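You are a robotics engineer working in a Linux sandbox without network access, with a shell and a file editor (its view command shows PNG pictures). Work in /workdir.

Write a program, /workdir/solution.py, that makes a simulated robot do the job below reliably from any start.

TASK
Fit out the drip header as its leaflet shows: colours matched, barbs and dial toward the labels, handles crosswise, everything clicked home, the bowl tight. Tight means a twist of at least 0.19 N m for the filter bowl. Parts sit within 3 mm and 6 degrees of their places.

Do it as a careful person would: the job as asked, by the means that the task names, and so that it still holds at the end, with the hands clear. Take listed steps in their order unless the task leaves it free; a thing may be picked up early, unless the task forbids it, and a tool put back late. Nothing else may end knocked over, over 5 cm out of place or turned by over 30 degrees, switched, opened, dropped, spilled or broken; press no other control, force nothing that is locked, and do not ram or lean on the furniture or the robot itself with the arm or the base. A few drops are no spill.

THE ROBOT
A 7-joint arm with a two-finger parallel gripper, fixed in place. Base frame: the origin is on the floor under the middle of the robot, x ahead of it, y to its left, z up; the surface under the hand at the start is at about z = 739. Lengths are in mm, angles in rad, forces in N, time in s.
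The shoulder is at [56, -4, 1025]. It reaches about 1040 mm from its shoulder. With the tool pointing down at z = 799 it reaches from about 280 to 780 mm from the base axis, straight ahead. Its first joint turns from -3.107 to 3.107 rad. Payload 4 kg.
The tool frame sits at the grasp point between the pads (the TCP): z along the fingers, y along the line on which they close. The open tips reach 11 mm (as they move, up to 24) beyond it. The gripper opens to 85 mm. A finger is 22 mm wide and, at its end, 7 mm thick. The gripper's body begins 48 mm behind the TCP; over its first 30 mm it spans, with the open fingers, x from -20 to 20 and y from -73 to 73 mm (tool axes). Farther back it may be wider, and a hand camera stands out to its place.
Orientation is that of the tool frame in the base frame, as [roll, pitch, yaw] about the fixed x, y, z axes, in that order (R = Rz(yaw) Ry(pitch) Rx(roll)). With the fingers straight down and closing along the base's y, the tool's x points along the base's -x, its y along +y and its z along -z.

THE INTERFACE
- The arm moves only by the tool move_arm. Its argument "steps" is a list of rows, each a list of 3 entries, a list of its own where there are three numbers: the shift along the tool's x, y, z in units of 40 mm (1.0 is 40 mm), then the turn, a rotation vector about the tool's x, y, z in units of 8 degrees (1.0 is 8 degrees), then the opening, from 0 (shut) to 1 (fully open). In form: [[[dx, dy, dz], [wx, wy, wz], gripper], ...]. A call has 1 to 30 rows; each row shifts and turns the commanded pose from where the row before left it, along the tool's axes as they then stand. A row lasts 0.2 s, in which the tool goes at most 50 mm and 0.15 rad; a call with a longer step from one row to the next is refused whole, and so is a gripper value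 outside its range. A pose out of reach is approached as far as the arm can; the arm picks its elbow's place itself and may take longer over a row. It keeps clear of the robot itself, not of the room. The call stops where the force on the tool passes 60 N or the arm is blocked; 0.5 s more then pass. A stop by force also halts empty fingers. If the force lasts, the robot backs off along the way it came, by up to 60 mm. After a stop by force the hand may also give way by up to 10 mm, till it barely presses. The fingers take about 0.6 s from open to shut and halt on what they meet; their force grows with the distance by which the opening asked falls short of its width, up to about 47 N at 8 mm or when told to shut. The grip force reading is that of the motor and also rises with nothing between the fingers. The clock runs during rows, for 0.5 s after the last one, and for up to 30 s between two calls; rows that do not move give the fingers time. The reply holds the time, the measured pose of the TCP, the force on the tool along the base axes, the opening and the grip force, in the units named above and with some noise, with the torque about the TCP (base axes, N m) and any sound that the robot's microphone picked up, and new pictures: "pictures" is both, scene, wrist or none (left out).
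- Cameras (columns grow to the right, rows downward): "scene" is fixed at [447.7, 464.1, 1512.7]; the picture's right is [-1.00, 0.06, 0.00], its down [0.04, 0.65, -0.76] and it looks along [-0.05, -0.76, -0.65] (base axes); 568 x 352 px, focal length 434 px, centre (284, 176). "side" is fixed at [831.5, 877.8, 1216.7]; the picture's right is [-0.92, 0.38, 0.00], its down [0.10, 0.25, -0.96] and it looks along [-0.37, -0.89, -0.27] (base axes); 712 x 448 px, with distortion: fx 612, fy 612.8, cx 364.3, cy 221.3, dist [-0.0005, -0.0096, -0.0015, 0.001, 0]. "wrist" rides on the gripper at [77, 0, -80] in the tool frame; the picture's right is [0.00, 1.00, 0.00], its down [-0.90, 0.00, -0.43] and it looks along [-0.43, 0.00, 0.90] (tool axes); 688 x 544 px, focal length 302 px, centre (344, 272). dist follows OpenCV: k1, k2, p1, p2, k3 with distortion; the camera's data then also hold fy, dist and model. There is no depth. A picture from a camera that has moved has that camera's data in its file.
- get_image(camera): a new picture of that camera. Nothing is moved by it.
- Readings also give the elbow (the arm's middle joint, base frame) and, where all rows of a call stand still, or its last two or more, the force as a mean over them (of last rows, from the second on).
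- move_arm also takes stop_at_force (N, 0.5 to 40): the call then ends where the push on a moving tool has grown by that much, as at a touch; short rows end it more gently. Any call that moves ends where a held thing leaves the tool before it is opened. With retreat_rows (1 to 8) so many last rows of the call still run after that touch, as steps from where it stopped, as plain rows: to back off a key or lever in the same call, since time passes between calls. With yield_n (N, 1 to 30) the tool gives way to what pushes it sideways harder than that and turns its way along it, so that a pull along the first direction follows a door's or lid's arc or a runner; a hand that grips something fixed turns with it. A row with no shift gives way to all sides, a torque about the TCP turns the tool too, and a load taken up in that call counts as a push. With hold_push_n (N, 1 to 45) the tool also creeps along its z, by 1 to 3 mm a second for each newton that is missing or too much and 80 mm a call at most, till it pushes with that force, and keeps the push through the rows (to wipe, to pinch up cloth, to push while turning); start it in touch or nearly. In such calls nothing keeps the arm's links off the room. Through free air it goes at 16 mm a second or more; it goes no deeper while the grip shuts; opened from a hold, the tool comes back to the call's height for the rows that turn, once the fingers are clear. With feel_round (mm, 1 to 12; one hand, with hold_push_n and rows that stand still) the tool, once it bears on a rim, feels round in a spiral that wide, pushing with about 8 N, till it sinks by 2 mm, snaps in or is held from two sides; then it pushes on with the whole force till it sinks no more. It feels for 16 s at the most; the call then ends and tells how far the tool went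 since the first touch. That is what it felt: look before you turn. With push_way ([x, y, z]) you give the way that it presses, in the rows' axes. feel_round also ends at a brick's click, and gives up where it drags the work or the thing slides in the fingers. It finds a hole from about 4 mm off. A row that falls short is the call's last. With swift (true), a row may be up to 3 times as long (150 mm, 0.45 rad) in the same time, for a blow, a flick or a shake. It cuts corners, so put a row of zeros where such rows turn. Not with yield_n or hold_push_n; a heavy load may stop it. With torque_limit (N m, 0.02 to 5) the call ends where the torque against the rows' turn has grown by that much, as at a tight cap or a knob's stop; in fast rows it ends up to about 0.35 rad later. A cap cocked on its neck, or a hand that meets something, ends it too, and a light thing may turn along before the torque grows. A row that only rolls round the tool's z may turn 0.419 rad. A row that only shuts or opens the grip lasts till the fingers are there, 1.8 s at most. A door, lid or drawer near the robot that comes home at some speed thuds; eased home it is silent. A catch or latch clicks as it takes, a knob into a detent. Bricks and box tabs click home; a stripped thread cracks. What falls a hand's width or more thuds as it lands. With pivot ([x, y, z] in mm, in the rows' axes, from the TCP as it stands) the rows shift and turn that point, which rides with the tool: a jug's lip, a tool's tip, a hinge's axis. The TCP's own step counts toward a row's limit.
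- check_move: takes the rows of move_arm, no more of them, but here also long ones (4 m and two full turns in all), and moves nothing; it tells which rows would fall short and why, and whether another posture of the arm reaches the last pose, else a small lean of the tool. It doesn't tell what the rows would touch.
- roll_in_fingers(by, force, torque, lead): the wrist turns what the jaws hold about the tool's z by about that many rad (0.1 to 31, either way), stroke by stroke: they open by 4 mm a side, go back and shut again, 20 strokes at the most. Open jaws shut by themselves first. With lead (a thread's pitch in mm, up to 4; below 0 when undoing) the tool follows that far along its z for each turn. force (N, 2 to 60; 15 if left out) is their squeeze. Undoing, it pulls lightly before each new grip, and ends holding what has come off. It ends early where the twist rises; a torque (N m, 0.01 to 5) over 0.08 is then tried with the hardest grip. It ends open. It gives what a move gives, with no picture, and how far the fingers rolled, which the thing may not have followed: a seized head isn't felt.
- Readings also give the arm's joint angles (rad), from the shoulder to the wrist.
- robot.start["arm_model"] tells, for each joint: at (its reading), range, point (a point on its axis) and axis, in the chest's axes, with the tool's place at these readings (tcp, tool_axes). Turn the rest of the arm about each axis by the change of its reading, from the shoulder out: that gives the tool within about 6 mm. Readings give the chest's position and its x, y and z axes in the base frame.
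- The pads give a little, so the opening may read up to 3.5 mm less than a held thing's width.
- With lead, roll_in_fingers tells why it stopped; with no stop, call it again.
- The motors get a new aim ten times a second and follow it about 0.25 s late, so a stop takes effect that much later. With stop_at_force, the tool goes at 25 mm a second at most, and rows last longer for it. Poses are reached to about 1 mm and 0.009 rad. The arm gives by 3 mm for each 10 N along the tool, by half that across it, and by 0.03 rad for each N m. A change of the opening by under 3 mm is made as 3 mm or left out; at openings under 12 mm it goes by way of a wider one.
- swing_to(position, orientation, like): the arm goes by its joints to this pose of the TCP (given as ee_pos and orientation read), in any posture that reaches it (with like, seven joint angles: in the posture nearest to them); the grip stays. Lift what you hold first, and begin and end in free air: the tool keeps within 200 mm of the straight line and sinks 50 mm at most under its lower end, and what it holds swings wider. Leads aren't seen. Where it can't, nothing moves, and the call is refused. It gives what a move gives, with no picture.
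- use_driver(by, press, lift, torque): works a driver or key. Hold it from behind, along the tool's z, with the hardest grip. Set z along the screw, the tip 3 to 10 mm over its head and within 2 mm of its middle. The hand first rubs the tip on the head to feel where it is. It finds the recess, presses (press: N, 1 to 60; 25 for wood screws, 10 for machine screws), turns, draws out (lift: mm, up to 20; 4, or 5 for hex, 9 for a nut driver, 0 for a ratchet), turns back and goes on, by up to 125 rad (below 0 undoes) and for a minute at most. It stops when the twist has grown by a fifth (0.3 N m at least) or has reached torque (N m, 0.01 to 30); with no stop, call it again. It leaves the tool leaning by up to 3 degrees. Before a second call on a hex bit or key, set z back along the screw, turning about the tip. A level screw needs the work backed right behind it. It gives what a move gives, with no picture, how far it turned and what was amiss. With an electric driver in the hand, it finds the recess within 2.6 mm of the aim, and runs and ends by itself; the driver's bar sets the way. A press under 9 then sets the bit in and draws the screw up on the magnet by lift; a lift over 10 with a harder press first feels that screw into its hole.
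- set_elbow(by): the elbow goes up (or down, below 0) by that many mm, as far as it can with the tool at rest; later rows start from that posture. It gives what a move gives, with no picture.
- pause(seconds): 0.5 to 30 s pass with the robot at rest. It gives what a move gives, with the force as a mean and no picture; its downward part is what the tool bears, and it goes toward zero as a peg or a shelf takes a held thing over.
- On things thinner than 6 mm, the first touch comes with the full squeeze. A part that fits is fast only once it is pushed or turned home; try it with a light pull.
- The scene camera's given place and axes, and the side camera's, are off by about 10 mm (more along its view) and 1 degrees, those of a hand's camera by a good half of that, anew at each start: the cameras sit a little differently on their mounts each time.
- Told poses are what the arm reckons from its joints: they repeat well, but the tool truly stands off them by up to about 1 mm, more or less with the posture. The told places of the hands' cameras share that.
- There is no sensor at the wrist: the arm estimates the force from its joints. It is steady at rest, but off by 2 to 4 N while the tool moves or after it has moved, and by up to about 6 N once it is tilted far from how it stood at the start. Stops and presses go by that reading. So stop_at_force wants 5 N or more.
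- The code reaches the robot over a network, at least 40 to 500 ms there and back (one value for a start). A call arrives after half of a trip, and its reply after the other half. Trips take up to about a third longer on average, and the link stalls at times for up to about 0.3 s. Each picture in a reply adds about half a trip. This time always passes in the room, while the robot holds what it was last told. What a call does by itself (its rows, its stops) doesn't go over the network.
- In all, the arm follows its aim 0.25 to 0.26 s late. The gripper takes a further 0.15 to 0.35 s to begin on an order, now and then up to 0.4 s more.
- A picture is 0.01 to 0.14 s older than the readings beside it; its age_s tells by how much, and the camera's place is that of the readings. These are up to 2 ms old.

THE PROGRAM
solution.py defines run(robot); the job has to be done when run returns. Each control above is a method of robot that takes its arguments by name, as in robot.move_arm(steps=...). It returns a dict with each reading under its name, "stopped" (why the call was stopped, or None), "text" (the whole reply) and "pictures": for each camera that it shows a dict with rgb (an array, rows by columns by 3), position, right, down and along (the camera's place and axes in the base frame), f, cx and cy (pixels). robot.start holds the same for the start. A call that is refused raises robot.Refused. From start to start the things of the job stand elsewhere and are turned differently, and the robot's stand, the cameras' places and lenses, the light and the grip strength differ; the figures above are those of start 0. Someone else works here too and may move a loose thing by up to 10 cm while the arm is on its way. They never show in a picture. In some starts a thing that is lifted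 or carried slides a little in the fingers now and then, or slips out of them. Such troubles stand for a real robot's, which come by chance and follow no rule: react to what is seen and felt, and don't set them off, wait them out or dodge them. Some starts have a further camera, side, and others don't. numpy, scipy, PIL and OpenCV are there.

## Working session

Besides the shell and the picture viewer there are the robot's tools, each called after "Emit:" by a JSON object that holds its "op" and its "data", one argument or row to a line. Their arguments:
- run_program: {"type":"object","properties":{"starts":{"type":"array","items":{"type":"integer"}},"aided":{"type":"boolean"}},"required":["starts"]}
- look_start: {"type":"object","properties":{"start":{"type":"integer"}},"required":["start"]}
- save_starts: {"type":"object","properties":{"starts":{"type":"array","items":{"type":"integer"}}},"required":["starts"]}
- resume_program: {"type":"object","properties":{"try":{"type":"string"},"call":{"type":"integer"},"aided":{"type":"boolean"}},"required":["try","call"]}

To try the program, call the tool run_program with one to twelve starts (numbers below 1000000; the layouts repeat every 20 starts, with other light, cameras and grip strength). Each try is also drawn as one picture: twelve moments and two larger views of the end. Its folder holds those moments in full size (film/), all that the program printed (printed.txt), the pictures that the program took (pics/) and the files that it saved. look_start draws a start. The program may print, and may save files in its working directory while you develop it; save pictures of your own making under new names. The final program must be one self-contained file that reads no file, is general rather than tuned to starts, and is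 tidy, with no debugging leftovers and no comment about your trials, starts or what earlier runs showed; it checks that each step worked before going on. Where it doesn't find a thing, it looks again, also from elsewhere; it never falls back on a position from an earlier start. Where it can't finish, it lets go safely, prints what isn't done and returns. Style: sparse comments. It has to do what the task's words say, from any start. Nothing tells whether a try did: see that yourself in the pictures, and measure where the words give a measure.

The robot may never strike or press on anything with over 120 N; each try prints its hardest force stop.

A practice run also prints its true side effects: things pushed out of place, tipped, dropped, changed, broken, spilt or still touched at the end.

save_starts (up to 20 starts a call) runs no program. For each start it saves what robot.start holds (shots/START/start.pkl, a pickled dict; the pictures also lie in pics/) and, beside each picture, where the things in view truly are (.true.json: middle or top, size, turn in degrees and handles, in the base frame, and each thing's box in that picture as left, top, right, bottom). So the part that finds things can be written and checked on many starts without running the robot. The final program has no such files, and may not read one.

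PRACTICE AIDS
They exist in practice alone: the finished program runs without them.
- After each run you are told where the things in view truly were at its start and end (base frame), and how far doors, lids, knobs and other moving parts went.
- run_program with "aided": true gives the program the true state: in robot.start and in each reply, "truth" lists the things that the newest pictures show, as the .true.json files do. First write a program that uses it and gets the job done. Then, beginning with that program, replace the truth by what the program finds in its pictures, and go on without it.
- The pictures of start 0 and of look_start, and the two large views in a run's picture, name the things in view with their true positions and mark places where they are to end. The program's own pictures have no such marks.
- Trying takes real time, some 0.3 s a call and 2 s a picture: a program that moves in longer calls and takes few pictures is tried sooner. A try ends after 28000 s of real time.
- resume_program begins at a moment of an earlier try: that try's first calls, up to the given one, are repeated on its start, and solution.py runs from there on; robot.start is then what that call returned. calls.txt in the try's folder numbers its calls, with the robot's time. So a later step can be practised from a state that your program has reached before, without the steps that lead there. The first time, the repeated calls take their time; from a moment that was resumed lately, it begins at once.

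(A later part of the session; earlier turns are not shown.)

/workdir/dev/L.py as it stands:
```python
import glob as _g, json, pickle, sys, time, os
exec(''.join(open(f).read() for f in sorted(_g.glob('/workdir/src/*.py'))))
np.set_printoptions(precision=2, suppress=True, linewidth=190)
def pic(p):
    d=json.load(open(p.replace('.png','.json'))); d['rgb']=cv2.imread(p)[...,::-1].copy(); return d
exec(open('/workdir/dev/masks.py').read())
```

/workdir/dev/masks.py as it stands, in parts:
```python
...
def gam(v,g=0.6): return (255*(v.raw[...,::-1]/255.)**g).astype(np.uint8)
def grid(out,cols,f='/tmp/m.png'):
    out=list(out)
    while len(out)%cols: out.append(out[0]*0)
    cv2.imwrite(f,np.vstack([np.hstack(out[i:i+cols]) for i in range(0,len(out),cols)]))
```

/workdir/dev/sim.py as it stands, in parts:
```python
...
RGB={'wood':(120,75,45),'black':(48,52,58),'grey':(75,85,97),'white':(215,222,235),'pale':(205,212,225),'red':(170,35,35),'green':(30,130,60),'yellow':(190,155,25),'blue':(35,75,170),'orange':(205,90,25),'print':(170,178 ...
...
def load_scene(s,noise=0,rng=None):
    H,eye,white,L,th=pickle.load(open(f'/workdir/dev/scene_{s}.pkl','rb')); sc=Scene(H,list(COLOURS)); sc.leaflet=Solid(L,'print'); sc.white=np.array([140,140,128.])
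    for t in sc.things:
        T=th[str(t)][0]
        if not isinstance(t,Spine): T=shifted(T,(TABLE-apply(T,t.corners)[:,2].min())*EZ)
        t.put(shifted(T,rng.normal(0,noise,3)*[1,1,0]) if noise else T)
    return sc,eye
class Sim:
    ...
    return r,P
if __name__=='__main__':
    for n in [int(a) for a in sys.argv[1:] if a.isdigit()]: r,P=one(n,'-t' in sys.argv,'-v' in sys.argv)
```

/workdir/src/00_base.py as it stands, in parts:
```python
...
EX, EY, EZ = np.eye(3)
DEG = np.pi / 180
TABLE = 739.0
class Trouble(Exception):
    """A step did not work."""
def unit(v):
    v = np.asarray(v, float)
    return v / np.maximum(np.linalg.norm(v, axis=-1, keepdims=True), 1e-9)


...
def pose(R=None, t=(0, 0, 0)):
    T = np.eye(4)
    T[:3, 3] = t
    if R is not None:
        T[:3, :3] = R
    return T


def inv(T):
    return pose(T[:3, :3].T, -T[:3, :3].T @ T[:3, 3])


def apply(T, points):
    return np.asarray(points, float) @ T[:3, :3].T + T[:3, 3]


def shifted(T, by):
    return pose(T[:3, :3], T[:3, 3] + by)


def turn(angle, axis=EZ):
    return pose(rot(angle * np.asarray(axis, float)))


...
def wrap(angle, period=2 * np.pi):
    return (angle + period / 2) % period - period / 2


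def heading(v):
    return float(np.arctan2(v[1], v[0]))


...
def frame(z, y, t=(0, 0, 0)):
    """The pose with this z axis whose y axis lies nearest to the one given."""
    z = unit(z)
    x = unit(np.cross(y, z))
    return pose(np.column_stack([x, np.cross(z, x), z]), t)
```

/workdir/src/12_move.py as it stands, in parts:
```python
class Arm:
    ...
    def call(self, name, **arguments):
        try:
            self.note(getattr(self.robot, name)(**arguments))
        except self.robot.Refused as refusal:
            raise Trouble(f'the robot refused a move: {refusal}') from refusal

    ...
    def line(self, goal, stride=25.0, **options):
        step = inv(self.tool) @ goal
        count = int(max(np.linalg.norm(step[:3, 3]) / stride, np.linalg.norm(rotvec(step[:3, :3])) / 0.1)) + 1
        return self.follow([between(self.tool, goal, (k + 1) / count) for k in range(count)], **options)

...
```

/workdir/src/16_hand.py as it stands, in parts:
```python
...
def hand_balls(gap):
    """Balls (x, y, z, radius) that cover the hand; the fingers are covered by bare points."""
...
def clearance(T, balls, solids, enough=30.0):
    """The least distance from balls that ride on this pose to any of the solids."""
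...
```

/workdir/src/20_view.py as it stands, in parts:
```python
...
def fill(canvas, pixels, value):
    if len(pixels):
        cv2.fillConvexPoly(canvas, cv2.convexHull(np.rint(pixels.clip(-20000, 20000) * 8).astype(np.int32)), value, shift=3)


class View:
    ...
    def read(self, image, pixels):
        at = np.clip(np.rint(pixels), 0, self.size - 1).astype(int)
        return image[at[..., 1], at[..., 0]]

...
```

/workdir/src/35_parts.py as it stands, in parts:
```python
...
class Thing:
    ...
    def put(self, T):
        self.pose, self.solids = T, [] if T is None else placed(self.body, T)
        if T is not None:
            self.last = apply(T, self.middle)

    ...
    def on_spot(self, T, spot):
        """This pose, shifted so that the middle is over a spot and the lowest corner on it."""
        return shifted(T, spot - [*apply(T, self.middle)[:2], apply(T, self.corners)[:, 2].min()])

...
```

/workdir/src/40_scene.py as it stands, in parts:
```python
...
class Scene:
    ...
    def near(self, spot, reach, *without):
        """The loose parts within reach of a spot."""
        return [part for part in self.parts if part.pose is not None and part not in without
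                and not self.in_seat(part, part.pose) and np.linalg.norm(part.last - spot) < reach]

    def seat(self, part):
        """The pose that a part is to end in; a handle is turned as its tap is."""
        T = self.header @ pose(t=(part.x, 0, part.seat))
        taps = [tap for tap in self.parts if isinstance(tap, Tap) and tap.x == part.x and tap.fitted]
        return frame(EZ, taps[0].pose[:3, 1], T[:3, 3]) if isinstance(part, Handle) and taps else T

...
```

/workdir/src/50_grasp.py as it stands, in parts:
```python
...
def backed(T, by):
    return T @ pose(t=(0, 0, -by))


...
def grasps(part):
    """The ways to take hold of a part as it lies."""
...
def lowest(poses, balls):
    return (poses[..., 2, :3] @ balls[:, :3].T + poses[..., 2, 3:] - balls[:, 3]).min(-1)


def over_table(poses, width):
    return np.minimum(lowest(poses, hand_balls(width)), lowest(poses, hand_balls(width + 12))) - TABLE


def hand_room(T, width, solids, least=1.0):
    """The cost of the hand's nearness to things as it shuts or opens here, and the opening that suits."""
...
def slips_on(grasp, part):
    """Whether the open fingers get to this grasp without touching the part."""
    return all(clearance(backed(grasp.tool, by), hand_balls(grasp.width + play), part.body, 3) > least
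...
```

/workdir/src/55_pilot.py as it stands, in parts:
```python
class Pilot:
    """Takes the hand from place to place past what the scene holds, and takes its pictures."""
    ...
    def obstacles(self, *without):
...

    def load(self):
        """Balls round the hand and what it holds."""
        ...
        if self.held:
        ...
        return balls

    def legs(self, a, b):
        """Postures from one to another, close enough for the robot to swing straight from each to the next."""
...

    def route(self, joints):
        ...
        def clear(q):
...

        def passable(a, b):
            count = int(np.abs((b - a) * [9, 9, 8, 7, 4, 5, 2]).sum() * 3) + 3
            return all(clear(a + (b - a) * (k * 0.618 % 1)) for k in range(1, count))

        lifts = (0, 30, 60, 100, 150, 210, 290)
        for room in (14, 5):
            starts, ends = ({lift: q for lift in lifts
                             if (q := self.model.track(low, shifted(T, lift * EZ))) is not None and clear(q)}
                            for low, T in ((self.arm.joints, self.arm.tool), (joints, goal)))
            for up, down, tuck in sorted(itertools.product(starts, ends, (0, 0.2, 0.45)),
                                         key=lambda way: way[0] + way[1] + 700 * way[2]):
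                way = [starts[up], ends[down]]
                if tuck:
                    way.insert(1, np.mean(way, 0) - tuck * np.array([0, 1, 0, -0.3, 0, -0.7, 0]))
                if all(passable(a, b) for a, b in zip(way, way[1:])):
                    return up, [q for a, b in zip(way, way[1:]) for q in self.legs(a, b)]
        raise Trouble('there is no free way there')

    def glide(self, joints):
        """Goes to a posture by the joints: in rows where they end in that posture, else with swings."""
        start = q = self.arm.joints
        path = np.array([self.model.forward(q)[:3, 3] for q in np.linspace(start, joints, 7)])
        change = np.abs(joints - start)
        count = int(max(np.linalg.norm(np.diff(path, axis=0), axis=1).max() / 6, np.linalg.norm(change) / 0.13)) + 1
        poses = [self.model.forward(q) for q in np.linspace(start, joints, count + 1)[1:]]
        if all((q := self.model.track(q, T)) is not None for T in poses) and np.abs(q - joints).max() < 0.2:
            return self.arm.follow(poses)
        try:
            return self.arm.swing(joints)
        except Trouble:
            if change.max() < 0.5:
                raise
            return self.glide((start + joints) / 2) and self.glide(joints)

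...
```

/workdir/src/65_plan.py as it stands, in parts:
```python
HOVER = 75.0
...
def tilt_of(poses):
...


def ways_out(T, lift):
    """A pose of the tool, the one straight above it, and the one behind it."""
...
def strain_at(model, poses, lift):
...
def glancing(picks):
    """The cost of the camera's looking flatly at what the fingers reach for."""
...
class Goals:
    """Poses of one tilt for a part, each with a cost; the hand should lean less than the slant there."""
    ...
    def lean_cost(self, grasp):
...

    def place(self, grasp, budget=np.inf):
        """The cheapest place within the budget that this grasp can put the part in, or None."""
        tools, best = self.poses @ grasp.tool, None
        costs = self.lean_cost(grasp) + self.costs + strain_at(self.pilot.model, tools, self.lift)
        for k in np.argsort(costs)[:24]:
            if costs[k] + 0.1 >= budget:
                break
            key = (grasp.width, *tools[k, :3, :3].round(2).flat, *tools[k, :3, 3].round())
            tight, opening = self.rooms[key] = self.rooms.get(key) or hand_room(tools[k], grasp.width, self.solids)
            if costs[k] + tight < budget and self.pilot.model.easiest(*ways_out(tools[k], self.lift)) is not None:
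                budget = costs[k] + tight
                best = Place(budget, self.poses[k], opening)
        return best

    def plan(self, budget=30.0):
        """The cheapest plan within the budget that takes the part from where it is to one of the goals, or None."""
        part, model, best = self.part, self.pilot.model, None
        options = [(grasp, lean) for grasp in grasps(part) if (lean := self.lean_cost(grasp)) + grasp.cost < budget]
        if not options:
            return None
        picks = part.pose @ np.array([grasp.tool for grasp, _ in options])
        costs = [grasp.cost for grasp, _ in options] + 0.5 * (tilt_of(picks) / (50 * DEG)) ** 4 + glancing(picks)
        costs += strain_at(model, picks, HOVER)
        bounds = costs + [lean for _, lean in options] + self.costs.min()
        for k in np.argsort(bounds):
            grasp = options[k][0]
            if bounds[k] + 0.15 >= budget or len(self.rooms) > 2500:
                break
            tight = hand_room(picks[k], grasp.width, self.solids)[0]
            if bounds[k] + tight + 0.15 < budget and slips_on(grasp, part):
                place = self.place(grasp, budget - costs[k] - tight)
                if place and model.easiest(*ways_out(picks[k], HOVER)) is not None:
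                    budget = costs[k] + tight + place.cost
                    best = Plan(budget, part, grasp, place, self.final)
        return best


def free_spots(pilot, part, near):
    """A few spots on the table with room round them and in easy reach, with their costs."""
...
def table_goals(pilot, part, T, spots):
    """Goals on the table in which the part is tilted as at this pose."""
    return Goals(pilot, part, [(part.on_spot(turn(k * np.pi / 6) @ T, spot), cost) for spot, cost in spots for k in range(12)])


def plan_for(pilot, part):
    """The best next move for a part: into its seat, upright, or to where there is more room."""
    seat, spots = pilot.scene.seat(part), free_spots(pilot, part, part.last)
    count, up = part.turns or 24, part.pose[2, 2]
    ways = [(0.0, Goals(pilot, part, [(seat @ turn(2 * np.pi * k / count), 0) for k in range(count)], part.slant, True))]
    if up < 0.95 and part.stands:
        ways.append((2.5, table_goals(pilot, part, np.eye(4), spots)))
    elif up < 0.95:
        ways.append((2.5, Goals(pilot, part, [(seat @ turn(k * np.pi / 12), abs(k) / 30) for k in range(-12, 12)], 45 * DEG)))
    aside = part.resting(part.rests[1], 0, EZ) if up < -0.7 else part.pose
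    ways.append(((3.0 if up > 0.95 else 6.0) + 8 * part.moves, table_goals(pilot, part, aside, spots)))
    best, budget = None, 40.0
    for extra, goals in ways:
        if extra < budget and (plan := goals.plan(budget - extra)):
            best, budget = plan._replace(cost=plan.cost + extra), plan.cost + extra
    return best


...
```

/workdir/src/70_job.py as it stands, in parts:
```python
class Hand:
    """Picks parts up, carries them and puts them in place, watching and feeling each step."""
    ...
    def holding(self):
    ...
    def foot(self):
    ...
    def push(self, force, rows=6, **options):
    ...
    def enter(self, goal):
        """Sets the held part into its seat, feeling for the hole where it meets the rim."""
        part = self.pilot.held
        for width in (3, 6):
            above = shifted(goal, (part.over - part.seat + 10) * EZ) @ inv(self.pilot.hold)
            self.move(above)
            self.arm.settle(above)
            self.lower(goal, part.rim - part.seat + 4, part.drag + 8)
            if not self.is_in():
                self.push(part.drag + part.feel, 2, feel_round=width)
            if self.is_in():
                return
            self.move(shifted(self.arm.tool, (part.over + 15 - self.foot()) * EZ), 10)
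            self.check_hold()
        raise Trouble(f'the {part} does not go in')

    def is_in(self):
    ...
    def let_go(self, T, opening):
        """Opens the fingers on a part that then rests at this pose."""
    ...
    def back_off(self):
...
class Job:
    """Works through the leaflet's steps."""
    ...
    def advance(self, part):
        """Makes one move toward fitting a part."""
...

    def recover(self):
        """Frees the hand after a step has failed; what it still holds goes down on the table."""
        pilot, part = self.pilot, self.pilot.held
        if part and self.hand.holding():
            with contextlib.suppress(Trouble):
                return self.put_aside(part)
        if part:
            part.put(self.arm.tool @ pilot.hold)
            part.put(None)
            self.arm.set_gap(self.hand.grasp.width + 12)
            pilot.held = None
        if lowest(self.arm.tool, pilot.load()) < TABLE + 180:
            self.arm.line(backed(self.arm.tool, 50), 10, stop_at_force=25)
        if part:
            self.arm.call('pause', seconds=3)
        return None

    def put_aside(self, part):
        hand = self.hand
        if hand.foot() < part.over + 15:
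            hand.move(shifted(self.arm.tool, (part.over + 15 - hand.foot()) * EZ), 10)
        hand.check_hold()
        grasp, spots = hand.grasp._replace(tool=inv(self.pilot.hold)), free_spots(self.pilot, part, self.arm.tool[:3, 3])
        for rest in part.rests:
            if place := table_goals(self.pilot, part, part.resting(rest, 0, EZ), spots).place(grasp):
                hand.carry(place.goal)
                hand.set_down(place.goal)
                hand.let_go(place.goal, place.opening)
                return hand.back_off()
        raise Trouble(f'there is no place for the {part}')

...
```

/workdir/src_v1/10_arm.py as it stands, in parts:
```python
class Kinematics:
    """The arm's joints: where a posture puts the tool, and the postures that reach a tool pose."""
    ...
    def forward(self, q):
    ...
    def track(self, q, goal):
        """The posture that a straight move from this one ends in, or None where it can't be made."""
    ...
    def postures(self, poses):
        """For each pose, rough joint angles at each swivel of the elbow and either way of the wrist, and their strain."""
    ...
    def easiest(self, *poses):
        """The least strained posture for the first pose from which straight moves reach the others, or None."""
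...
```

```bash
cd /workdir; cat > /tmp/p1.py <<'E'
exec(open('/workdir/dev/sim.py').read().split("if __name__")[0])
n=int(sys.argv[1])
r=Sim(n); P=Pilot(r); P.scene,P.eye=load_scene(n)
for p in P.scene.parts[:4]: p.put(P.scene.seat(p)); p.fitted=True
for part in P.scene.parts[4:8]:
    print(part, 'up',round(part.pose[2,2],2), part.last, 'r',np.hypot(*part.last[:2]))
    if part.pose[2,2]>.95: continue
    spots=free_spots(P,part,part.last); print([(s[:2].round(),round(c,1)) for s,c in spots])
    G=table_goals(P,part,np.eye(4),spots)
    gs=grasps(part); print(len(gs))
    rows=[]
    for g in gs:
        lean=G.lean_cost(g); pk=part.pose@g.tool; pl=G.poses[0]@g.tool
        if tilt_of(pl)>80*DEG: continue
        rows.append((round(tilt_of(pk)/DEG),round(tilt_of(pl)/DEG),round(g.cost,1),round(lean,1),round(float(over_table(pl,g.width)),1),round(float(over_table(pk,g.width)),1),round(float(glancing(pk)),1),round(float(strain_at(P.model,pk[None],HOVER)[0]),1),round(float(hand_room(pk,g.width,G.solids)[0]),1),slips_on(g,part)))
    rows.sort(key=lambda r:r[2]+r[3]+r[6]+r[7]+r[8]+100*(not r[9]))
    for x in rows[:6]: print('  ',x)
    pl=G.plan(); print(' ->',pl and (pl.cost,tilt_of(part.pose@pl.grasp.tool)/DEG,pl.place.cost))
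E
OMP_NUM_THREADS=1 python3 /tmp/p1.py 32
```

```text
red tap up -0.02 [ 721.99 -352.17  756.57] r 803.3044077950059
[(array([ 412., -160.]), np.float64(0.0)), (array([ 352., -220.]), np.float64(0.2)), (array([ 682., -101.]), np.float64(0.3)), (array([ 322., -310.]), np.float64(0.3)), (array([413.,  80.]), np.float64(0.4))]
906
   (61, 30, np.float64(1.2), inf, -3.1, 9.2, 0.1, inf, 0.0, True)
   (61, 30, np.float64(1.0), inf, -6.5, 7.3, 0.1, inf, 0.0, True)
   (61, 30, np.float64(1.0), inf, -10.0, 5.4, 0.1, inf, 0.0, True)
   (61, 30, np.float64(1.0), inf, -14.3, 3.0, 0.1, inf, 0.1, True)
   (61, 30, np.float64(1.2), inf, 0.9, 9.2, 0.1, inf, 0.0, True)
   (61, 30, np.float64(0.9), inf, -2.5, 7.2, 0.1, inf, 0.0, True)
 -> None
green tap up -0.04 [ 632.2  -507.18  756.88] r 810.4966002064357
[(array([ 382., -190.]), np.float64(0.0)), (array([ 352., -400.]), np.float64(0.2)), (array([ 322., -280.]), np.float64(0.2)), (array([ 412., -100.]), np.float64(0.2)), (array([ 382., -490.]), np.float64(0.3))]
906
   (62, 30, np.float64(1.2), inf, -3.1, 9.7, 0.1, inf, inf, True)
   (62, 30, np.float64(1.0), inf, -6.5, 7.9, 0.1, inf, inf, True)
   (62, 30, np.float64(1.0), inf, -10.0, 6.0, 0.1, inf, inf, True)
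   (62, 30, np.float64(1.0), inf, -14.3, 3.7, 0.1, inf, inf, True)
   (62, 30, np.float64(1.2), inf, 0.9, 9.6, 0.1, inf, inf, True)
   (62, 30, np.float64(0.9), inf, -2.5, 7.7, 0.1, inf, inf, True)
 -> None
yellow tap up -0.0 [ 491.48 -550.03  756.23] r 737.6211742469285
[(array([ 352., -400.]), np.float64(0.0)), (array([ 382., -190.]), np.float64(0.0)), (array([ 322., -310.]), np.float64(0.1)), (array([ 441., -520.]), np.float64(0.1)), (array([ 352., -490.]), np.float64(0.2))]
846
   (60, 30, np.float64(1.2), inf, -3.1, 8.7, 0.1, inf, 0.2, True)
   (60, 30, np.float64(1.0), inf, -6.5, 6.7, 0.1, inf, 0.2, True)
   (60, 30, np.float64(1.0), inf, -10.0, 4.8, 0.1, inf, 0.2, True)
   (60, 30, np.float64(1.0), inf, -14.3, 2.3, 0.1, inf, 0.2, True)
   (60, 30, np.float64(1.2), inf, 0.9, 8.7, 0.1, inf, 0.3, True)
   (60, 30, np.float64(0.9), inf, -2.5, 6.7, 0.1, inf, 0.3, True)
 -> None
blue tap up -0.01 [ 657.87 -223.81  756.31] r 694.8940575437789
[(array([ 412., -160.]), np.float64(0.0)), (array([ 682., -251.]), np.float64(0.1)), (array([ 352., -220.]), np.float64(0.2)), (array([ 682., -161.]), np.float64(0.2)), (array([ 322., -310.]), np.float64(0.3))]
846
   (60, 30, np.float64(1.2), inf, -3.1, 8.8, 0.1, inf, inf, True)
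   (60, 30, np.float64(1.0), inf, -6.5, 6.9, 0.1, inf, inf, True)
   (60, 30, np.float64(1.0), inf, -10.0, 4.9, 0.1, inf, inf, True)
   (60, 30, np.float64(1.0), inf, -14.3, 2.4, 0.1, inf, inf, True)
   (60, 30, np.float64(1.2), inf, 0.9, 8.8, 0.1, inf, inf, True)
   (60, 30, np.float64(0.9), inf, -2.5, 6.8, 0.1, inf, inf, True)
 -> None
```

```bash
cd /workdir; cat > /tmp/p1.py <<'E'
exec(open('/workdir/dev/sim.py').read().split("if __name__")[0])
n=int(sys.argv[1])
r=Sim(n); P=Pilot(r); P.scene,P.eye=load_scene(n)
for p in P.scene.parts[:4]: p.put(P.scene.seat(p)); p.fitted=True
for part in P.scene.parts[4:8]:
    rad=heading(part.last-P.model.shoulder)
    print(part, 'up',round(part.pose[2,2],2), part.last, 'r',np.hypot(*part.last[:2]),'top heading rel radial',wrap(heading(part.pose[:3,2])-rad)/DEG, 'barb up',-part.pose[2,1])
    if part.pose[2,2]>.95: continue
    spots=free_spots(P,part,part.last)
    G=table_goals(P,part,np.eye(4),spots)
    gs=grasps(part)
    rows={}
    for g in gs:
        lean=G.lean_cost(g); pk=part.pose@g.tool; pl=G.poses[0]@g.tool
        if not np.isfinite(lean): continue
        k=(round(tilt_of(pk)/DEG),round(tilt_of(pl)/DEG),int(pk[2,0]>0))
        x=(g.cost,lean,float(glancing(pk)),float(strain_at(P.model,pk[None],HOVER)[0]),float(hand_room(pk,g.width,G.solids)[0]),100*(not slips_on(g,part)))
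        s=sum(min(v,50) for v in x)
        if k not in rows or s<rows[k][0]: rows[k]=(s,x)
    for k in sorted(rows): print('  ',k,np.array(rows[k][1]))
E
OMP_NUM_THREADS=1 python3 /tmp/p1.py 32
```

```text
red tap up -0.02 [ 721.99 -352.17  756.57] r 803.3044077950059 top heading rel radial -6.5686878023515805 barb up -0.23278208737590111
   (16, 75, 0) [  1.53   1.56   0.28    inf   0.02 100.  ]
   (24, 68, 0) [0.5  1.27 0.52  inf 0.02 0.  ]
   (31, 60, 0) [0.49 1.   0.87  inf 0.02 0.  ]
   (39, 52, 0) [0.54 0.77 1.35  inf 0.02 0.  ]
   (39, 52, 1) [0.56 0.77 0.    inf 0.02 0.  ]
   (46, 45, 0) [0.6  0.56 1.98  inf 0.02 0.  ]
   (46, 45, 1) [0.6  0.56 0.01  inf 0.02 0.  ]
   (54, 38, 0) [1.37 0.39 2.76  inf 0.56 0.  ]
   (54, 38, 1) [0.62 0.39 0.05  inf 0.02 0.  ]
   (61, 30, 0) [0.61 0.25 3.69  inf  inf 0.  ]
   (61, 30, 1) [0.61 0.25 0.13  inf 0.02 0.  ]
green tap up -0.04 [ 632.2  -507.18  756.88] r 810.4966002064357 top heading rel radial 12.892016560885061 barb up -0.2466820816731424
   (17, 75, 0) [  1.53   1.56   0.31    inf   0.02 100.  ]
   (25, 68, 0) [0.5  1.27 0.56  inf 0.02 0.  ]
   (32, 60, 0) [0.48 1.   0.93  inf 0.17 0.  ]
   (40, 52, 0) [0.43 0.77 1.43  inf  inf 0.  ]
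   (40, 52, 1) [0.56 0.77 0.    inf  inf 0.  ]
   (47, 45, 0) [0.46 0.56 2.08  inf  inf 0.  ]
   (47, 45, 1) [0.46 0.56 0.02  inf  inf 0.  ]
   (55, 38, 0) [0.42 0.39 2.88  inf  inf 0.  ]
   (55, 38, 1) [0.42 0.39 0.06  inf  inf 0.  ]
   (62, 30, 0) [0.43 0.25 3.84  inf  inf 0.  ]
   (62, 30, 1) [0.43 0.25 0.14  inf  inf 0.  ]
yellow tap up -0.0 [ 491.48 -550.03  756.23] r 737.6211742469285 top heading rel radial 60.652960259744695 barb up -0.32045248262151915
   (15, 75, 0) [  1.53   1.56   0.26    inf   0.02 100.  ]
   (23, 68, 0) [0.5  1.27 0.48  inf 0.02 0.  ]
   (30, 60, 0) [0.49 1.   0.81  inf 0.02 0.  ]
   (38, 52, 0) [0.99 0.77 1.27  inf 0.29 0.  ]
   (38, 52, 1) [0.56 0.77 0.    inf 0.02 0.  ]
   (45, 45, 0) [0.46 0.56 1.88  inf  inf 0.  ]
   (45, 45, 1) [0.6  0.56 0.01  inf 0.02 0.  ]
   (53, 38, 0) [0.42 0.39 2.64  inf  inf 0.  ]
   (53, 38, 1) [0.62 0.39 0.04  inf 0.02 0.  ]
   (60, 30, 0) [0.43 0.25 3.55  inf  inf 0.  ]
   (60, 30, 1) [0.89 0.25 0.11  inf 0.66 0.  ]
blue tap up -0.01 [ 657.87 -223.81  756.31] r 694.8940575437789 top heading rel radial -45.56136633095317 barb up -0.26548353630803934
   (15, 75, 0) [  1.53   1.56   0.26    inf   0.02 100.  ]
   (23, 68, 0) [0.5  1.27 0.49  inf 0.02 0.  ]
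   (30, 60, 0) [0.49 1.   0.82  inf 0.02 0.  ]
   (38, 52, 0) [1.   0.77 1.29  inf 0.79 0.  ]
   (38, 52, 1) [0.56 0.77 0.    inf 0.02 0.  ]
   (45, 45, 0) [0.46 0.56 1.9   inf  inf 0.  ]
   (45, 45, 1) [0.6  0.56 0.01  inf 0.02 0.  ]
   (53, 38, 0) [0.42 0.39 2.66  inf  inf 0.  ]
   (53, 38, 1) [1.37 0.39 0.04  inf 1.2  0.  ]
   (60, 30, 0) [0.43 0.25 3.57  inf  inf 0.  ]
   (60, 30, 1) [0.43 0.25 0.12  inf  inf 0.  ]
```

```bash
cd /workdir; cat > /tmp/p2.py <<'E'
exec(open('/workdir/dev/sim.py').read().split("if __name__")[0])
for n in [0,5,6,10,13,14,21,22,23,24,27,28,29,31,32,35,36,37,38,39]:
    st=pickle.load(open(f'/workdir/shots/{n%20}/start.pkl','rb')); K=Kinematics(st); sc,eye=load_scene(n)
    d=lambda p:round(float(np.hypot(*(p-K.shoulder)[:2])))
    far=sorted(((d(p.last),str(p)) for p in sc.parts),reverse=True)
    print(n,K.shoulder.round(),'hdr',d(sc.header[:3,3]),d(apply(sc.header,(324,0,0))),'yaw',round(heading(sc.header[:3,0])/DEG),far[:3],far[-1], 'lying',sum(p.pose[2,2]<.9 for p in sc.parts))
E
OMP_NUM_THREADS=1 python3 /tmp/p2.py
```

```text
0 [  60.    0. 1025.] hdr 560 533 yaw -135 [(807, 'green cartridge'), (698, 'yellow tap'), (693, 'blue handle')] (315, 'disc pack') lying 6
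5 [  60.   -0. 1025.] hdr 560 533 yaw -135 [(845, 'yellow handle'), (745, 'green tap'), (736, 'disc pack')] (285, 'blue cartridge') lying 6
6 [  60.    0. 1025.] hdr 496 470 yaw -90 [(772, 'green cartridge'), (693, 'red cartridge'), (679, 'gauge')] (327, 'yellow tap') lying 6
10 [  60.    0. 1025.] hdr 713 507 yaw -90 [(798, 'spine'), (766, 'bowl'), (723, 'yellow tap')] (302, 'red tap') lying 6
13 [  60.    0. 1025.] hdr 586 503 yaw -90 [(754, 'red tap'), (748, 'red handle'), (728, 'disc pack')] (269, 'red cartridge') lying 6
14 [  60.    0. 1025.] hdr 560 533 yaw -135 [(879, 'green handle'), (698, 'blue handle'), (662, 'yellow cartridge')] (415, 'yellow handle') lying 6
21 [  60.   -0. 1025.] hdr 477 485 yaw -90 [(759, 'red handle'), (756, 'yellow handle'), (714, 'green tap')] (341, 'green cartridge') lying 6
22 [  60.    0. 1025.] hdr 543 546 yaw -135 [(829, 'yellow tap'), (791, 'red tap'), (790, 'gauge')] (335, 'blue handle') lying 6
23 [  60.   -0. 1025.] hdr 592 595 yaw -135 [(886, 'yellow handle'), (793, 'green tap'), (735, 'green handle')] (402, 'bowl') lying 6
24 [  60.   -0. 1025.] hdr 476 484 yaw -90 [(766, 'yellow tap'), (702, 'red handle'), (685, 'bowl')] (255, 'green handle') lying 6
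27 [  60.    0. 1025.] hdr 561 533 yaw -135 [(827, 'yellow cartridge'), (790, 'blue tap'), (725, 'green cartridge')] (365, 'yellow handle') lying 6
28 [  60.    0. 1025.] hdr 464 505 yaw -90 [(756, 'red handle'), (735, 'blue tap'), (695, 'green tap')] (339, 'blue handle') lying 6
29 [  60.    0. 1025.] hdr 531 563 yaw -135 [(822, 'red cartridge'), (814, 'yellow tap'), (725, 'bowl')] (370, 'gauge') lying 6
31 [  60.    0. 1025.] hdr 542 519 yaw -90 [(801, 'bowl'), (756, 'blue tap'), (742, 'green tap')] (328, 'yellow cartridge') lying 6
32 [  60.    0. 1025.] hdr 525 532 yaw -90 [(765, 'green tap'), (750, 'red tap'), (718, 'bowl')] (305, 'disc pack') lying 6
35 [  60.    0. 1025.] hdr 517 459 yaw -90 [(776, 'bowl'), (774, 'yellow cartridge'), (757, 'red cartridge')] (254, 'red tap') lying 6
36 [  60.    0. 1025.] hdr 607 583 yaw -135 [(774, 'bowl'), (759, 'yellow cartridge'), (718, 'yellow handle')] (378, 'green handle') lying 6
37 [  60.    0. 1025.] hdr 518 460 yaw -90 [(775, 'yellow cartridge'), (773, 'blue tap'), (761, 'disc pack')] (247, 'red tap') lying 6
38 [  60.    0. 1025.] hdr 574 456 yaw -90 [(761, 'disc pack'), (696, 'yellow cartridge'), (660, 'blue cartridge')] (258, 'red tap') lying 6
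39 [  60.    0. 1025.] hdr 518 459 yaw -90 [(710, 'yellow handle'), (705, 'green cartridge'), (665, 'red tap')] (229, 'red handle') lying 6
```

```bash
cd /workdir; cat >> /tmp/p1.py <<'E'
print(P.model.range.T)
for g in gs:
    pk=part.pose@g.tool
    if np.isfinite(G.lean_cost(g)) and tilt_of(pk)<20*DEG:
        for T in ways_out(pk,HOVER):
            w=T[:3,3]-309.5*T[:3,2]-P.model.shoulder
            q,s=P.model.postures(T[None]); print(T[:3,3],T[:3,2],np.linalg.norm(w),s.min(),q[0,3])
        break
E
OMP_NUM_THREADS=1 python3 /tmp/p1.py 32 | tail -6
```

```text
   (60, 30, 1) [0.43 0.25 0.12  inf  inf 0.  ]
[[-3.05 -2.2  -3.05  0.03 -3.05 -2.04 -3.05]
 [ 3.05  2.2   3.05  2.53  3.05  2.04  3.05]]
[ 666.67 -243.65  776.96] [-0.11  0.24 -0.96] 716.8585565861191 0.4678470546772501 [-0.46  1.31 -0.    0.45 -0.17  1.59 -0.68]
[ 666.67 -243.65  851.96] [-0.11  0.24 -0.96] 726.004667412698 1.1476308031396383 [-0.46  1.26 -0.    0.32 -0.17  1.77 -0.71]
[ 674.73 -261.83  849.27] [-0.11  0.24 -0.96] 740.758312559348 inf [-0.48  1.39  0.    0.03 -0.18  1.93 -0.72]
```

```bash
cd /workdir; python3 - <<'E'
import re
p='src/65_plan.py'; s=open(p).read()
s=s.replace('''    """Goals on the table in which the part is tilted as at this pose."""
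    return Goals(pilot, part, [(part.on_spot(turn(k * np.pi / 6) @ T, spot), cost) for spot, cost in spots for k in range(12)])
''','''    """Goals on the table in which the part is tilted as at this pose; one that lies should be easy to stand up."""
    options = [(part.on_spot(turn(k * np.pi / 6) @ T, spot), cost) for spot, cost in spots for k in range(12)]
    if abs(T[2, 2]) < 0.7:
        solids, balls = pilot.obstacles(part), hand_balls(60)
        picks = np.array([frame(-P[:3, 2] - EZ, np.cross(EZ, P[:3, 2]), apply(P, part.middle)) for P, _ in options])
        later = strain_at(pilot.model, picks, HOVER) + [4 / max(clearance(pick, balls, solids), 0.4) for pick in picks]
        options = [(P, cost + min(extra, 10)) for (P, cost), extra in zip(options, later)]
    return Goals(pilot, part, options)
''')
s=s.replace("(3.0 if up > 0.95 else 6.0) + 8 * part.moves","(3.0 if up > 0.95 else 6.0) + 8 * min(part.moves, 3)")
s=s.replace("best, budget = None, 40.0","best, budget = None, 45.0")
open(p,'w').write(s)
E
OMP_NUM_THREADS=1 python3 dev/sim.py -v 32 > /tmp/a.txt 2>&1 & OMP_NUM_THREADS=1 python3 dev/sim.py -v 0 > /tmp/b.txt 2>&1; wait; cat /tmp/a.txt | head -70; cat /tmp/b.txt | head -50
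```

```text
t0 red cartridge F1.6 0/0 cpu1.0
t35 green cartridge F1.6 0/0 cpu1.2
t63 yellow cartridge F1.6 0/0 cpu0.9
t89 blue cartridge F1.6 0/0 cpu0.9
t115 red tap s7.1 14/14 cpu0.3
t144 red tap s4.4 39/52 cpu0.3
t183 red tap F0.9 0/0 cpu0.6
t216 green tap s7.1 13/13 cpu0.2
t244 green tap s4.4 40/52 cpu0.2
t282 green tap F1.0 0/0 cpu0.6
t312 yellow tap s7.0 7/7 cpu0.2
t345 yellow tap s4.3 38/52 cpu0.3
t384 yellow tap F0.9 0/0 cpu0.7
t414 blue tap s7.0 8/8 cpu0.4
t438 blue tap s4.3 37/52 cpu0.3
t478 blue tap F0.9 0/0 cpu0.6
t508 red handle F5.6 15/15 cpu0.3
t549 green handle F1.7 0/0 cpu0.2
t579 yellow handle F1.7 0/0 cpu0.2
t618 blue handle F1.9 0/0 cpu0.2
t646 gauge s7.0 1/1 cpu0.4
t651 gauge s5.6 8/68 cpu0.3
t653 gauge s5.9 10/68 cpu0.3
t685 gauge F0.6 0/0 cpu0.2
t733 spine F0.4 0/0 cpu0.6
t774 disc pack F0.7 0/0 cpu0.5
t810 bowl s6.9 5/5 cpu0.3
t836 bowl s4.1 47/45 cpu0.3
t873 bowl F0.6 0/0 cpu0.6
bowl: the bowl does not go in
t937 bowl F0.6 0/0 cpu0.5
bowl: the bowl does not go in
t996 bowl F0.6 0/0 cpu0.6
bowl: the bowl does not go in
t1057 bowl F0.6 0/0 cpu0.5
bowl: the bowl does not go in
t1117 bowl F0.6 0/0 cpu0.5
bowl: the bowl does not go in
t1177 bowl F0.6 0/0 cpu0.5
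bowl: the bowl does not go in
t1236 bowl F0.6 0/0 cpu0.4
bowl: the bowl does not go in
t1295 bowl F0.6 0/0 cpu0.7
bowl: the bowl does not go in
t1355 bowl F0.6 0/0 cpu0.7
bowl: the bowl does not go in
t1415 bowl F0.6 0/0 cpu0.6
bowl: the bowl does not go in
t1474 bowl F0.6 0/0 cpu0.7
bowl: the bowl does not go in
t1534 bowl F0.6 0/0 cpu0.7
bowl: the bowl does not go in
== 32 t1594 cpu120 pics235 BAD ['bowl'] ['red handle F5.6 15/15'] []
t0 red cartridge F1.6 0/0 cpu1.1
t30 green cartridge s4.1 30/30 cpu1.5
t63 green cartridge F1.6 0/0 cpu0.9
t94 yellow cartridge F1.6 0/0 cpu0.9
t119 blue cartridge F1.6 0/0 cpu1.0
t144 red tap s6.1 23/68 cpu0.4
t173 red tap F0.9 0/0 cpu0.6
t208 green tap s4.3 45/45 cpu0.3
green tap: there is no free way there
   ! let fall green tap 89
t234 yellow tap s7.1 7/7 cpu0.3
yellow tap: there is no free way there
t237 blue tap s4.9 37/52 cpu0.3
t275 blue tap F0.9 0/0 cpu0.6
t312 green tap s4.3 38/52 cpu0.4
t346 green tap F1.0 0/0 cpu0.5
green tap: there is no free way there
t348 yellow tap s7.1 8/8 cpu0.3
yellow tap: there is no free way there
t351 green tap F1.0 0/0 cpu0.5
green tap: there is no free way there
t354 yellow tap s7.1 8/8 cpu0.3
yellow tap: there is no free way there
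   ! row short | 356
t356 green tap F1.0 0/0 cpu0.6
green tap: there is no free way there
t357 yellow tap s7.1 8/8 cpu0.3
yellow tap: there is no free way there
t358 green tap F1.0 0/0 cpu0.7
green tap: there is no free way there
t359 yellow tap s7.1 8/8 cpu0.3
yellow tap: there is no free way there
t360 green tap F1.0 0/0 cpu0.7
green tap: there is no free way there
t361 yellow tap s7.1 8/8 cpu0.3
yellow tap: there is no free way there
t363 green tap F1.0 0/0 cpu0.7
green tap: there is no free way there
t364 yellow tap s7.1 8/8 cpu0.3
yellow tap: there is no free way there
t365 green tap F1.0 0/0 cpu0.7
green tap: there is no free way there
t366 yellow tap s7.1 8/8 cpu0.3
yellow tap: there is no free way there
t367 green tap F1.0 0/0 cpu0.6
green tap: there is no free way there
t368 yellow tap s7.1 8/8 cpu0.3
yellow tap: there is no free way there
t369 green tap F1.0 0/0 cpu0.6
green tap: there is no free way there
```

```bash
cd /workdir; cat > /tmp/p3.py <<'E'
exec(open('/workdir/dev/sim.py').read().split("if __name__")[0])
n=int(sys.argv[1])
r=Sim(n); P=Pilot(r); P.scene,P.eye=load_scene(n); P.watching=True
for sc in (P.scene,r.W):
    for p in sc.parts[:5]: p.put(sc.seat(p)); p.fitted=True
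ro=Pilot.route
def route(self,joints):
    try: return ro(self,joints)
    except Trouble:
        balls, solids = self.load(), self.obstacles(self.held)
        print('from',self.arm.joints,'to',joints)
        for low in (self.arm.joints,joints):
            T=self.model.forward(low); print(T[:3,3],T[:3,2])
            for lift in (0,30,60,100,150,210,290):
                q=self.model.track(low,shifted(T,lift*EZ))
                U=shifted(T,lift*EZ)
                print(lift,q,lowest(U,balls)-TABLE,clearance(U,balls,solids))
        for q in np.linspace(self.arm.joints,joints,15):
            U=self.model.forward(q); print(U[:3,3],round(lowest(U,balls)-TABLE),round(clearance(U,balls,solids)),[i for i,s in enumerate(solids) if clearance(U,balls,[s])<10],len(solids))
        raise SystemExit
Pilot.route=route
J=Job(P)
for k in range(3): J.advance(P.scene.parts[int(sys.argv[2])])
E
OMP_NUM_THREADS=1 python3 /tmp/p3.py 0 5;OMP_NUM_THREADS=1 python3 /tmp/p3.py 0 6
```

```text
from [-1.49  0.79  0.42  1.81  1.22 -0.61 -1.  ] to [-2.04  0.85  0.02  1.72 -0.91  1.06 -0.64]
[  36.38 -661.31  843.53] [ 0.2  -0.67 -0.71]
0 [-1.49  0.79  0.42  1.81  1.22 -0.61 -1.  ] 74.7208272862672 30.0
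30 [-1.49  0.73  0.41  1.8   1.35 -0.57 -1.12] 104.7208272862672 30.0
60 [-1.49  0.67  0.41  1.78  1.48 -0.56 -1.25] 134.7208272862672 30.0
100 [-1.48  0.6   0.43  1.75  1.67 -0.56 -1.45] 174.7208272862672 30.0
150 [-1.43  0.53  0.5   1.68  1.87 -0.61 -1.67] 224.7208272862672 30.0
210 [-1.37  0.47  0.59  1.59  2.06 -0.71 -1.9 ] 284.7208272862672 30.0
290 [-1.32  0.42  0.68  1.41  2.24 -0.88 -2.13] 364.7208272862672 30.0
[  46.68 -479.54  817.97] [ 0.69 -0.16 -0.71]
0 [-2.04  0.85  0.02  1.72 -0.91  1.06 -0.64] 49.55210540266603 30.0
30 [-2.04  0.79  0.03  1.71 -0.89  1.1  -0.7 ] 79.55210540266603 30.0
60 [-2.03  0.73  0.04  1.7  -0.87  1.15 -0.75] 109.55210540266603 30.0
100 [-2.02  0.67  0.05  1.67 -0.84  1.22 -0.83] 149.55210540266603 30.0
150 [-2.02  0.59  0.06  1.62 -0.81  1.31 -0.92] 199.55210540266603 30.0
210 [-2.01  0.51  0.07  1.53 -0.79  1.43 -1.04] 259.55210540266603 30.0
290 [-2.01  0.45  0.08  1.37 -0.77  1.59 -1.2 ] 339.55210540266603 30.0
[  36.38 -661.31  843.53] 75 30 [] 52
[ -16.27 -671.15  842.05] 73 28 [] 52
[ -67.13 -668.03  836.55] 68 -5 [50] 52
[-112.47 -653.13  826.76] 57 -25 [50] 52
[-148.98 -628.53  813.06] 42 -32 [50] 52
[-174.03 -597.05  796.42] 23 -33 [50] 52
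[-185.9  -561.97  778.37] 3 -26 [50] 52
[-184.01 -526.78  760.83] -17 -14 [50] 52
[-168.94 -494.84  745.98] -33 6 [50] 52
[-142.39 -469.12  736.06] -44 30 [] 52
[-107.1  -451.89  733.15] -47 30 [] 52
[ -66.55 -444.5   738.99] -41 30 [] 52
[ -24.71 -447.29  754.8 ] -22 30 [] 52
[  14.32 -459.55  781.18] 8 30 [] 52
[  46.68 -479.54  817.97] 50 30 [] 52
```

```bash
cd /workdir; python3 - <<'E'
p='src/55_pilot.py'; s=open(p).read()
a=s.index("        def passable(a, b):"); b=s.index("    def glide")
s=s[:a]+'''        def passable(a, b):
            key, count = (room, *a, *b), int(np.abs((b - a) * [9, 9, 8, 7, 4, 5, 2]).sum() * 3) + 3
            if key not in tried:
                tried[key] = all(clear(a + (b - a) * (k * 0.618 % 1)) for k in range(1, count))
            return tried[key]

        detours, tried = [(0, [])], {}
        for tuck, swerve in itertools.product((0.3, 0.55, 0.8), (0, 0.35, -0.35, 0.7, -0.7)):
            via = (self.arm.joints + joints) / 2 + [swerve, -tuck, 0, 0.3 * tuck, 0, 0.7 * tuck, 0]
            detours.append((500 * (tuck + abs(swerve)), [via.clip(*(self.model.range + [0.1, -0.1]).T)]))
        for room in (14, 4):
            starts, ends = ({lift: q for lift in (0, 30, 60, 100, 150, 210, 290)
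                             if (q := self.model.track(low, shifted(T, lift * EZ))) is not None and clear(q)}
                            for low, T in ((self.arm.joints, self.arm.tool), (joints, goal)))
            for up, down, (_, via) in sorted(itertools.product(starts, ends, detours), key=lambda way: way[0] + way[1] + way[2][0]):
                way = [starts[up], *via, ends[down]]
                if all(map(clear, via)) and all(passable(a, b) for a, b in zip(way, way[1:])):
                    return up, [q for a, b in zip(way, way[1:]) for q in self.legs(a, b)]
        raise Trouble('there is no free way there')

'''+s[b:]
open(p,'w').write(s)

p='src/65_plan.py'; s=open(p).read()
s=s.replace('''    def place(self, grasp, budget=np.inf):''','''    def open_to(self, T, width, lift):
        """Whether the arm can get to this pose and away from it."""
        ways = ways_out(T, lift)
        return (all(clearance(way, hand_balls(width + 12), self.solids) > 6 for way in ways[1:])
                and self.pilot.model.easiest(*ways) is not None)

    def place(self, grasp, budget=np.inf):''')
s=s.replace("self.pilot.model.easiest(*ways_out(tools[k], self.lift)) is not None:","self.open_to(tools[k], grasp.width, self.lift):")
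s=s.replace("if place and model.easiest(*ways_out(picks[k], HOVER)) is not None:","if place and self.open_to(picks[k], grasp.width, HOVER):")
open(p,'w').write(s)

p='src/70_job.py'; s=open(p).read()
a=s.index("    def recover(self):"); b=s.index("    def put_aside")
s=s[:a]+'''    def recover(self):
        """Frees the hand after a step has failed; what it still holds goes down on the table."""
        pilot, arm, part = self.pilot, self.arm, self.pilot.held
        if part and self.hand.holding():
            with contextlib.suppress(Trouble):
                return self.put_aside(part)
        if part:
            if self.hand.holding():
                arm.line(shifted(arm.tool, (TABLE - lowest(arm.tool, pilot.load())) * EZ), 4, stop_at_force=7)
            self.hand.let_go(arm.tool @ pilot.hold, self.hand.grasp.width + 12)
            part.put(None)
            part.moves = 0
            arm.call('pause', seconds=2)
        if lowest(arm.tool, pilot.load()) < TABLE + 55 or clearance(arm.tool, pilot.load(), self.scene.solids()) < 20:
            arm.line(backed(arm.tool, 50), 10, stop_at_force=25)
        return None

'''+s[b:]
s=s.replace('''                hand.let_go(place.goal, place.opening)
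                return hand.back_off()''','''                hand.let_go(place.goal, place.opening)
                part.moves = 0
                return hand.back_off()''')
open(p,'w').write(s)
E
cat > /tmp/p4.py <<'E'
exec(open('/workdir/dev/sim.py').read().split("if __name__")[0])
n=int(sys.argv[1])
r=Sim(n); P=Pilot(r); P.scene,P.eye=load_scene(n); P.watching=True
for sc in (P.scene,r.W):
    for p in sc.parts[:15]: p.put(sc.seat(p)); p.fitted=True
ii=Hand.is_in
def is_in(self):
    f=self.foot(); x=ii(self); print('foot',f,r.held.pose[:3,3]-r.W.seat(r.held)[:3,3],r.held.pose[2,2],x); return x
Hand.is_in=is_in
J=Job(P)
for k in range(4): J.advance(P.scene.parts[15])
E
OMP_NUM_THREADS=1 python3 /tmp/p4.py 32 2>&1 | tail
```

```text
foot 67.34594010653143 [0.15 0.15 9.29] 1.0000036382093331 False
foot 66.84587846637305 [0.16 0.15 8.79] 1.000003638255505 True
foot 67.34593976366045 [0.15 0.15 9.29] 1.0000036384029274 False
Traceback (most recent call last):
  File "/tmp/p4.py", line 11, in <module>
    for k in range(4): J.advance(P.scene.parts[15])
                       ~~~~~~~~~^^^^^^^^^^^^^^^^^^^
  File "<string>", line 1827, in advance
  File "<string>", line 1680, in enter
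Trouble: the bowl does not go in
```

```bash
cd /workdir; python3 - <<'E'
p='src/70_job.py'; s=open(p).read()
s=s.replace('''            if not self.is_in():
                self.push(part.drag + part.feel, 2, feel_round=width)
            if self.is_in():
                return
''','''            if self.is_in():
                return
            self.push(part.drag + part.feel, 2, feel_round=width)
            if self.is_in():
                return
''')
open(p,'w').write(s)
E
(OMP_NUM_THREADS=1 python3 dev/sim.py 0 5 6 10 > /tmp/a.txt 2>&1 & OMP_NUM_THREADS=1 python3 dev/sim.py 32 13 14 21 > /tmp/b.txt 2>&1; wait); cut -c1-600 /tmp/a.txt | uniq | head -40; cut -c1-600 /tmp/b.txt | uniq | head -40
```

```text
yellow handle: there is no way to take hold of the yellow handle
gauge: there is no way to take hold of the gauge
== 0 t602 cpu68 pics101 BAD ['gauge', 'spine', 'disc pack', 'bowl'] ['red handle s9.4 9/9', 'yellow handle none', 'yellow handle none', 'gauge none', 'gauge s9.6 46/45', 'gauge none', 'gauge none', 'gauge none', 'gauge none', 'gauge none', 'gauge none', 'gauge none', 'gauge none', 'gauge none', 'gauge none', 'gauge none', 'gauge none', 'gauge none'] []
== 5 t947 cpu77 pics134 ok [] ['red tap hits fixed | -1.3 t 127']
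== 6 t922 cpu80 pics135 ok ['gauge s8.1 2/2'] ['hand hits table | -0.8 301']
blue cartridge: there is no way to take hold of the blue cartridge
== 10 t85 cpu16 pics18 BAD ['blue cartridge', 'red tap', 'green tap', 'yellow tap', 'blue tap', 'red handle', 'green handle', 'yellow handle', 'blue handle', 'gauge', 'spine', 'disc pack', 'bowl'] ['blue cartridge none', 'blue cartridge none', 'blue cartridge none', 'blue cartridge none', 'blue cartridge none', 'blue cartridge none', 'blue cartridge none', 'blue cartridge none', 'blue cartridge none', 'blue cartridge none', 'blue cartridge none', 'blue cartridge none', 'blue cartridge none', 'blue cartridge none'] []
== 32 t993 cpu80 pics146 ok ['red handle F5.6 15/15'] []
green handle: there is no way to take hold of the green handle
== 13 t943 cpu91 pics139 ok ['green handle none', 'blue handle none', 'blue handle none'] []
== 14 t950 cpu77 pics135 ok ['red tap s8.5 27/68', 'red handle s9.9 10/10', 'bowl s9.6 13/13'] []
== 21 t897 cpu73 pics132 ok [] []
```

```bash
cd /workdir; cat > dev/why.py <<'E'
# why.py start 'part name' : plan-only diagnosis with all earlier parts fitted
exec(open('/workdir/dev/sim.py').read().split("if __name__")[0])
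def top(P,part,path):
    im=np.full((500,500,3),200,np.uint8); c=part.last
    for so in sorted(P.obstacles(),key=lambda s:s.corners[:,2].max()):
        fill(im,(so.corners[:,:2]-c[:2])*[1.5,-1.5]+250,RGB[so.colour][::-1])
    d=unit((P.model.shoulder-c)[:2]); cv2.line(im,(250,250),tuple((250+d*[200,-200]).astype(int)),(0,0,0))
    return im
ims=[]
for arg in sys.argv[1:]:
    n,name=arg.split(':'); n=int(n)
    r=Sim(n); P=Pilot(r); P.scene,P.eye=load_scene(n)
    for p in P.scene.parts:
        if str(p)==name: part=p; break
        p.put(P.scene.seat(p)); p.fitted=True
    print('==',arg,'up',round(part.pose[2,2],2),'r',np.hypot(*(part.last-P.model.shoulder)[:2]).round(),'hdr',apply(inv(P.scene.header),part.last),[str(o) for o in P.scene.near(part.last,130,part)])
    solids=P.obstacles(part); rows={}
    for g in grasps(part):
        pk=part.pose@g.tool; k=round(tilt_of(pk)/DEG/7.5)*7.5
        x=[g.cost,float(glancing(pk)),float(strain_at(P.model,pk[None],HOVER)[0])]
        if sum(x)>rows.get(k,(1e9,))[0] : continue
        x+=[float(hand_room(pk,g.width,solids)[0]),100*(not slips_on(g,part)),50*(min(clearance(w,hand_balls(g.width+12),solids) for w in ways_out(pk,HOVER)[1:])<6)]
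        s=sum(min(v,50) for v in x)
        if k not in rows or s<rows[k][0]: rows[k]=(s,x)
    for k in sorted(rows): print('  ',k,np.array(rows[k][1]))
    pl=plan_for(P,part); print('  ->',pl and (round(pl.cost,1),pl.final,round(tilt_of(part.pose@pl.grasp.tool)/DEG),round(tilt_of(pl.place.goal@pl.grasp.tool)/DEG)))
    ims.append(top(P,part,''))
cv2.imwrite('/tmp/m.png',cv2.resize(np.hstack(ims),None,fx=.6,fy=.6,interpolation=cv2.INTER_AREA))
E
OMP_NUM_THREADS=1 python3 dev/why.py '0:yellow handle' 0:gauge '10:blue cartridge' '13:green handle' '13:blue handle'
```

```text
== 0:yellow handle up 1.0 r 612.0 hdr [389.4   64.54   8.95] ['blue handle']
   0.0 [0.94 0.04 0.   0.04 0.   0.  ]
   15.0 [1.08 0.   0.77 0.13 0.   0.  ]
   30.0 [2.1  0.   0.45 0.3  0.   0.  ]
   45.0 [1.24 0.01 0.14  inf 0.   0.  ]
   60.0 [ 0.71  0.11  0.09   inf  0.   50.  ]
  -> (np.float64(1.6), True, 0, 0)
== 0:gauge up -0.97 r 355.0 hdr [ 109.63 -179.09   23.01] ['disc pack']
   0.0 [0.38 0.06 0.   0.17 0.   0.  ]
   15.0 [0.43 0.3  0.   0.02 0.   0.  ]
   22.5 [1.55 0.01 0.42  inf 0.   0.  ]
   30.0 [0.39 0.   0.36 0.08 0.   0.  ]
   45.0 [0.66 0.02 0.82 0.05 0.   0.  ]
   60.0 [1.57 0.15 0.27  inf 0.   0.  ]
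  -> None
== 10:blue cartridge up 1.0 r 429.0 hdr [373.38 -62.1   16.11] []
   0.0 [1.42 0.04 0.   0.21 0.   0.  ]
   15.0 [1.19 0.   0.09 0.19 0.   0.  ]
   30.0 [0.93 0.   0.2  0.23 0.   0.  ]
   45.0 [0.98 0.01 0.23 0.06 0.   0.  ]
   60.0 [0.9  0.11 0.22 0.29 0.   0.  ]
  -> (np.float64(1.8), True, 0, 0)
== 13:green handle up 1.0 r 403.0 hdr [ 599.34 -233.01    8.38] []
   0.0 [0.94 0.04 0.01 0.02 0.   0.  ]
   15.0 [1.08 0.   0.17 0.02 0.   0.  ]
   30.0 [1.08 0.   0.84 0.27 0.   0.  ]
   45.0 [2.54 0.01 0.18 0.02 0.   0.  ]
   60.0 [2.42 0.11 0.23 0.02 0.   0.  ]
  -> (np.float64(1.6), True, 0, 0)
== 13:blue handle up 1.0 r 597.0 hdr [148.83  75.04   8.39] ['bowl']
   0.0 [0.71 0.04 0.04  inf 0.   0.  ]
   15.0 [0.71 0.   0.07  inf 0.   0.  ]
   30.0 [0.71 0.   0.11  inf 0.   0.  ]
   45.0 [ 0.71  0.01  0.14   inf  0.   50.  ]
   60.0 [0.71 0.11 0.17  inf 0.   0.  ]
  -> None
```

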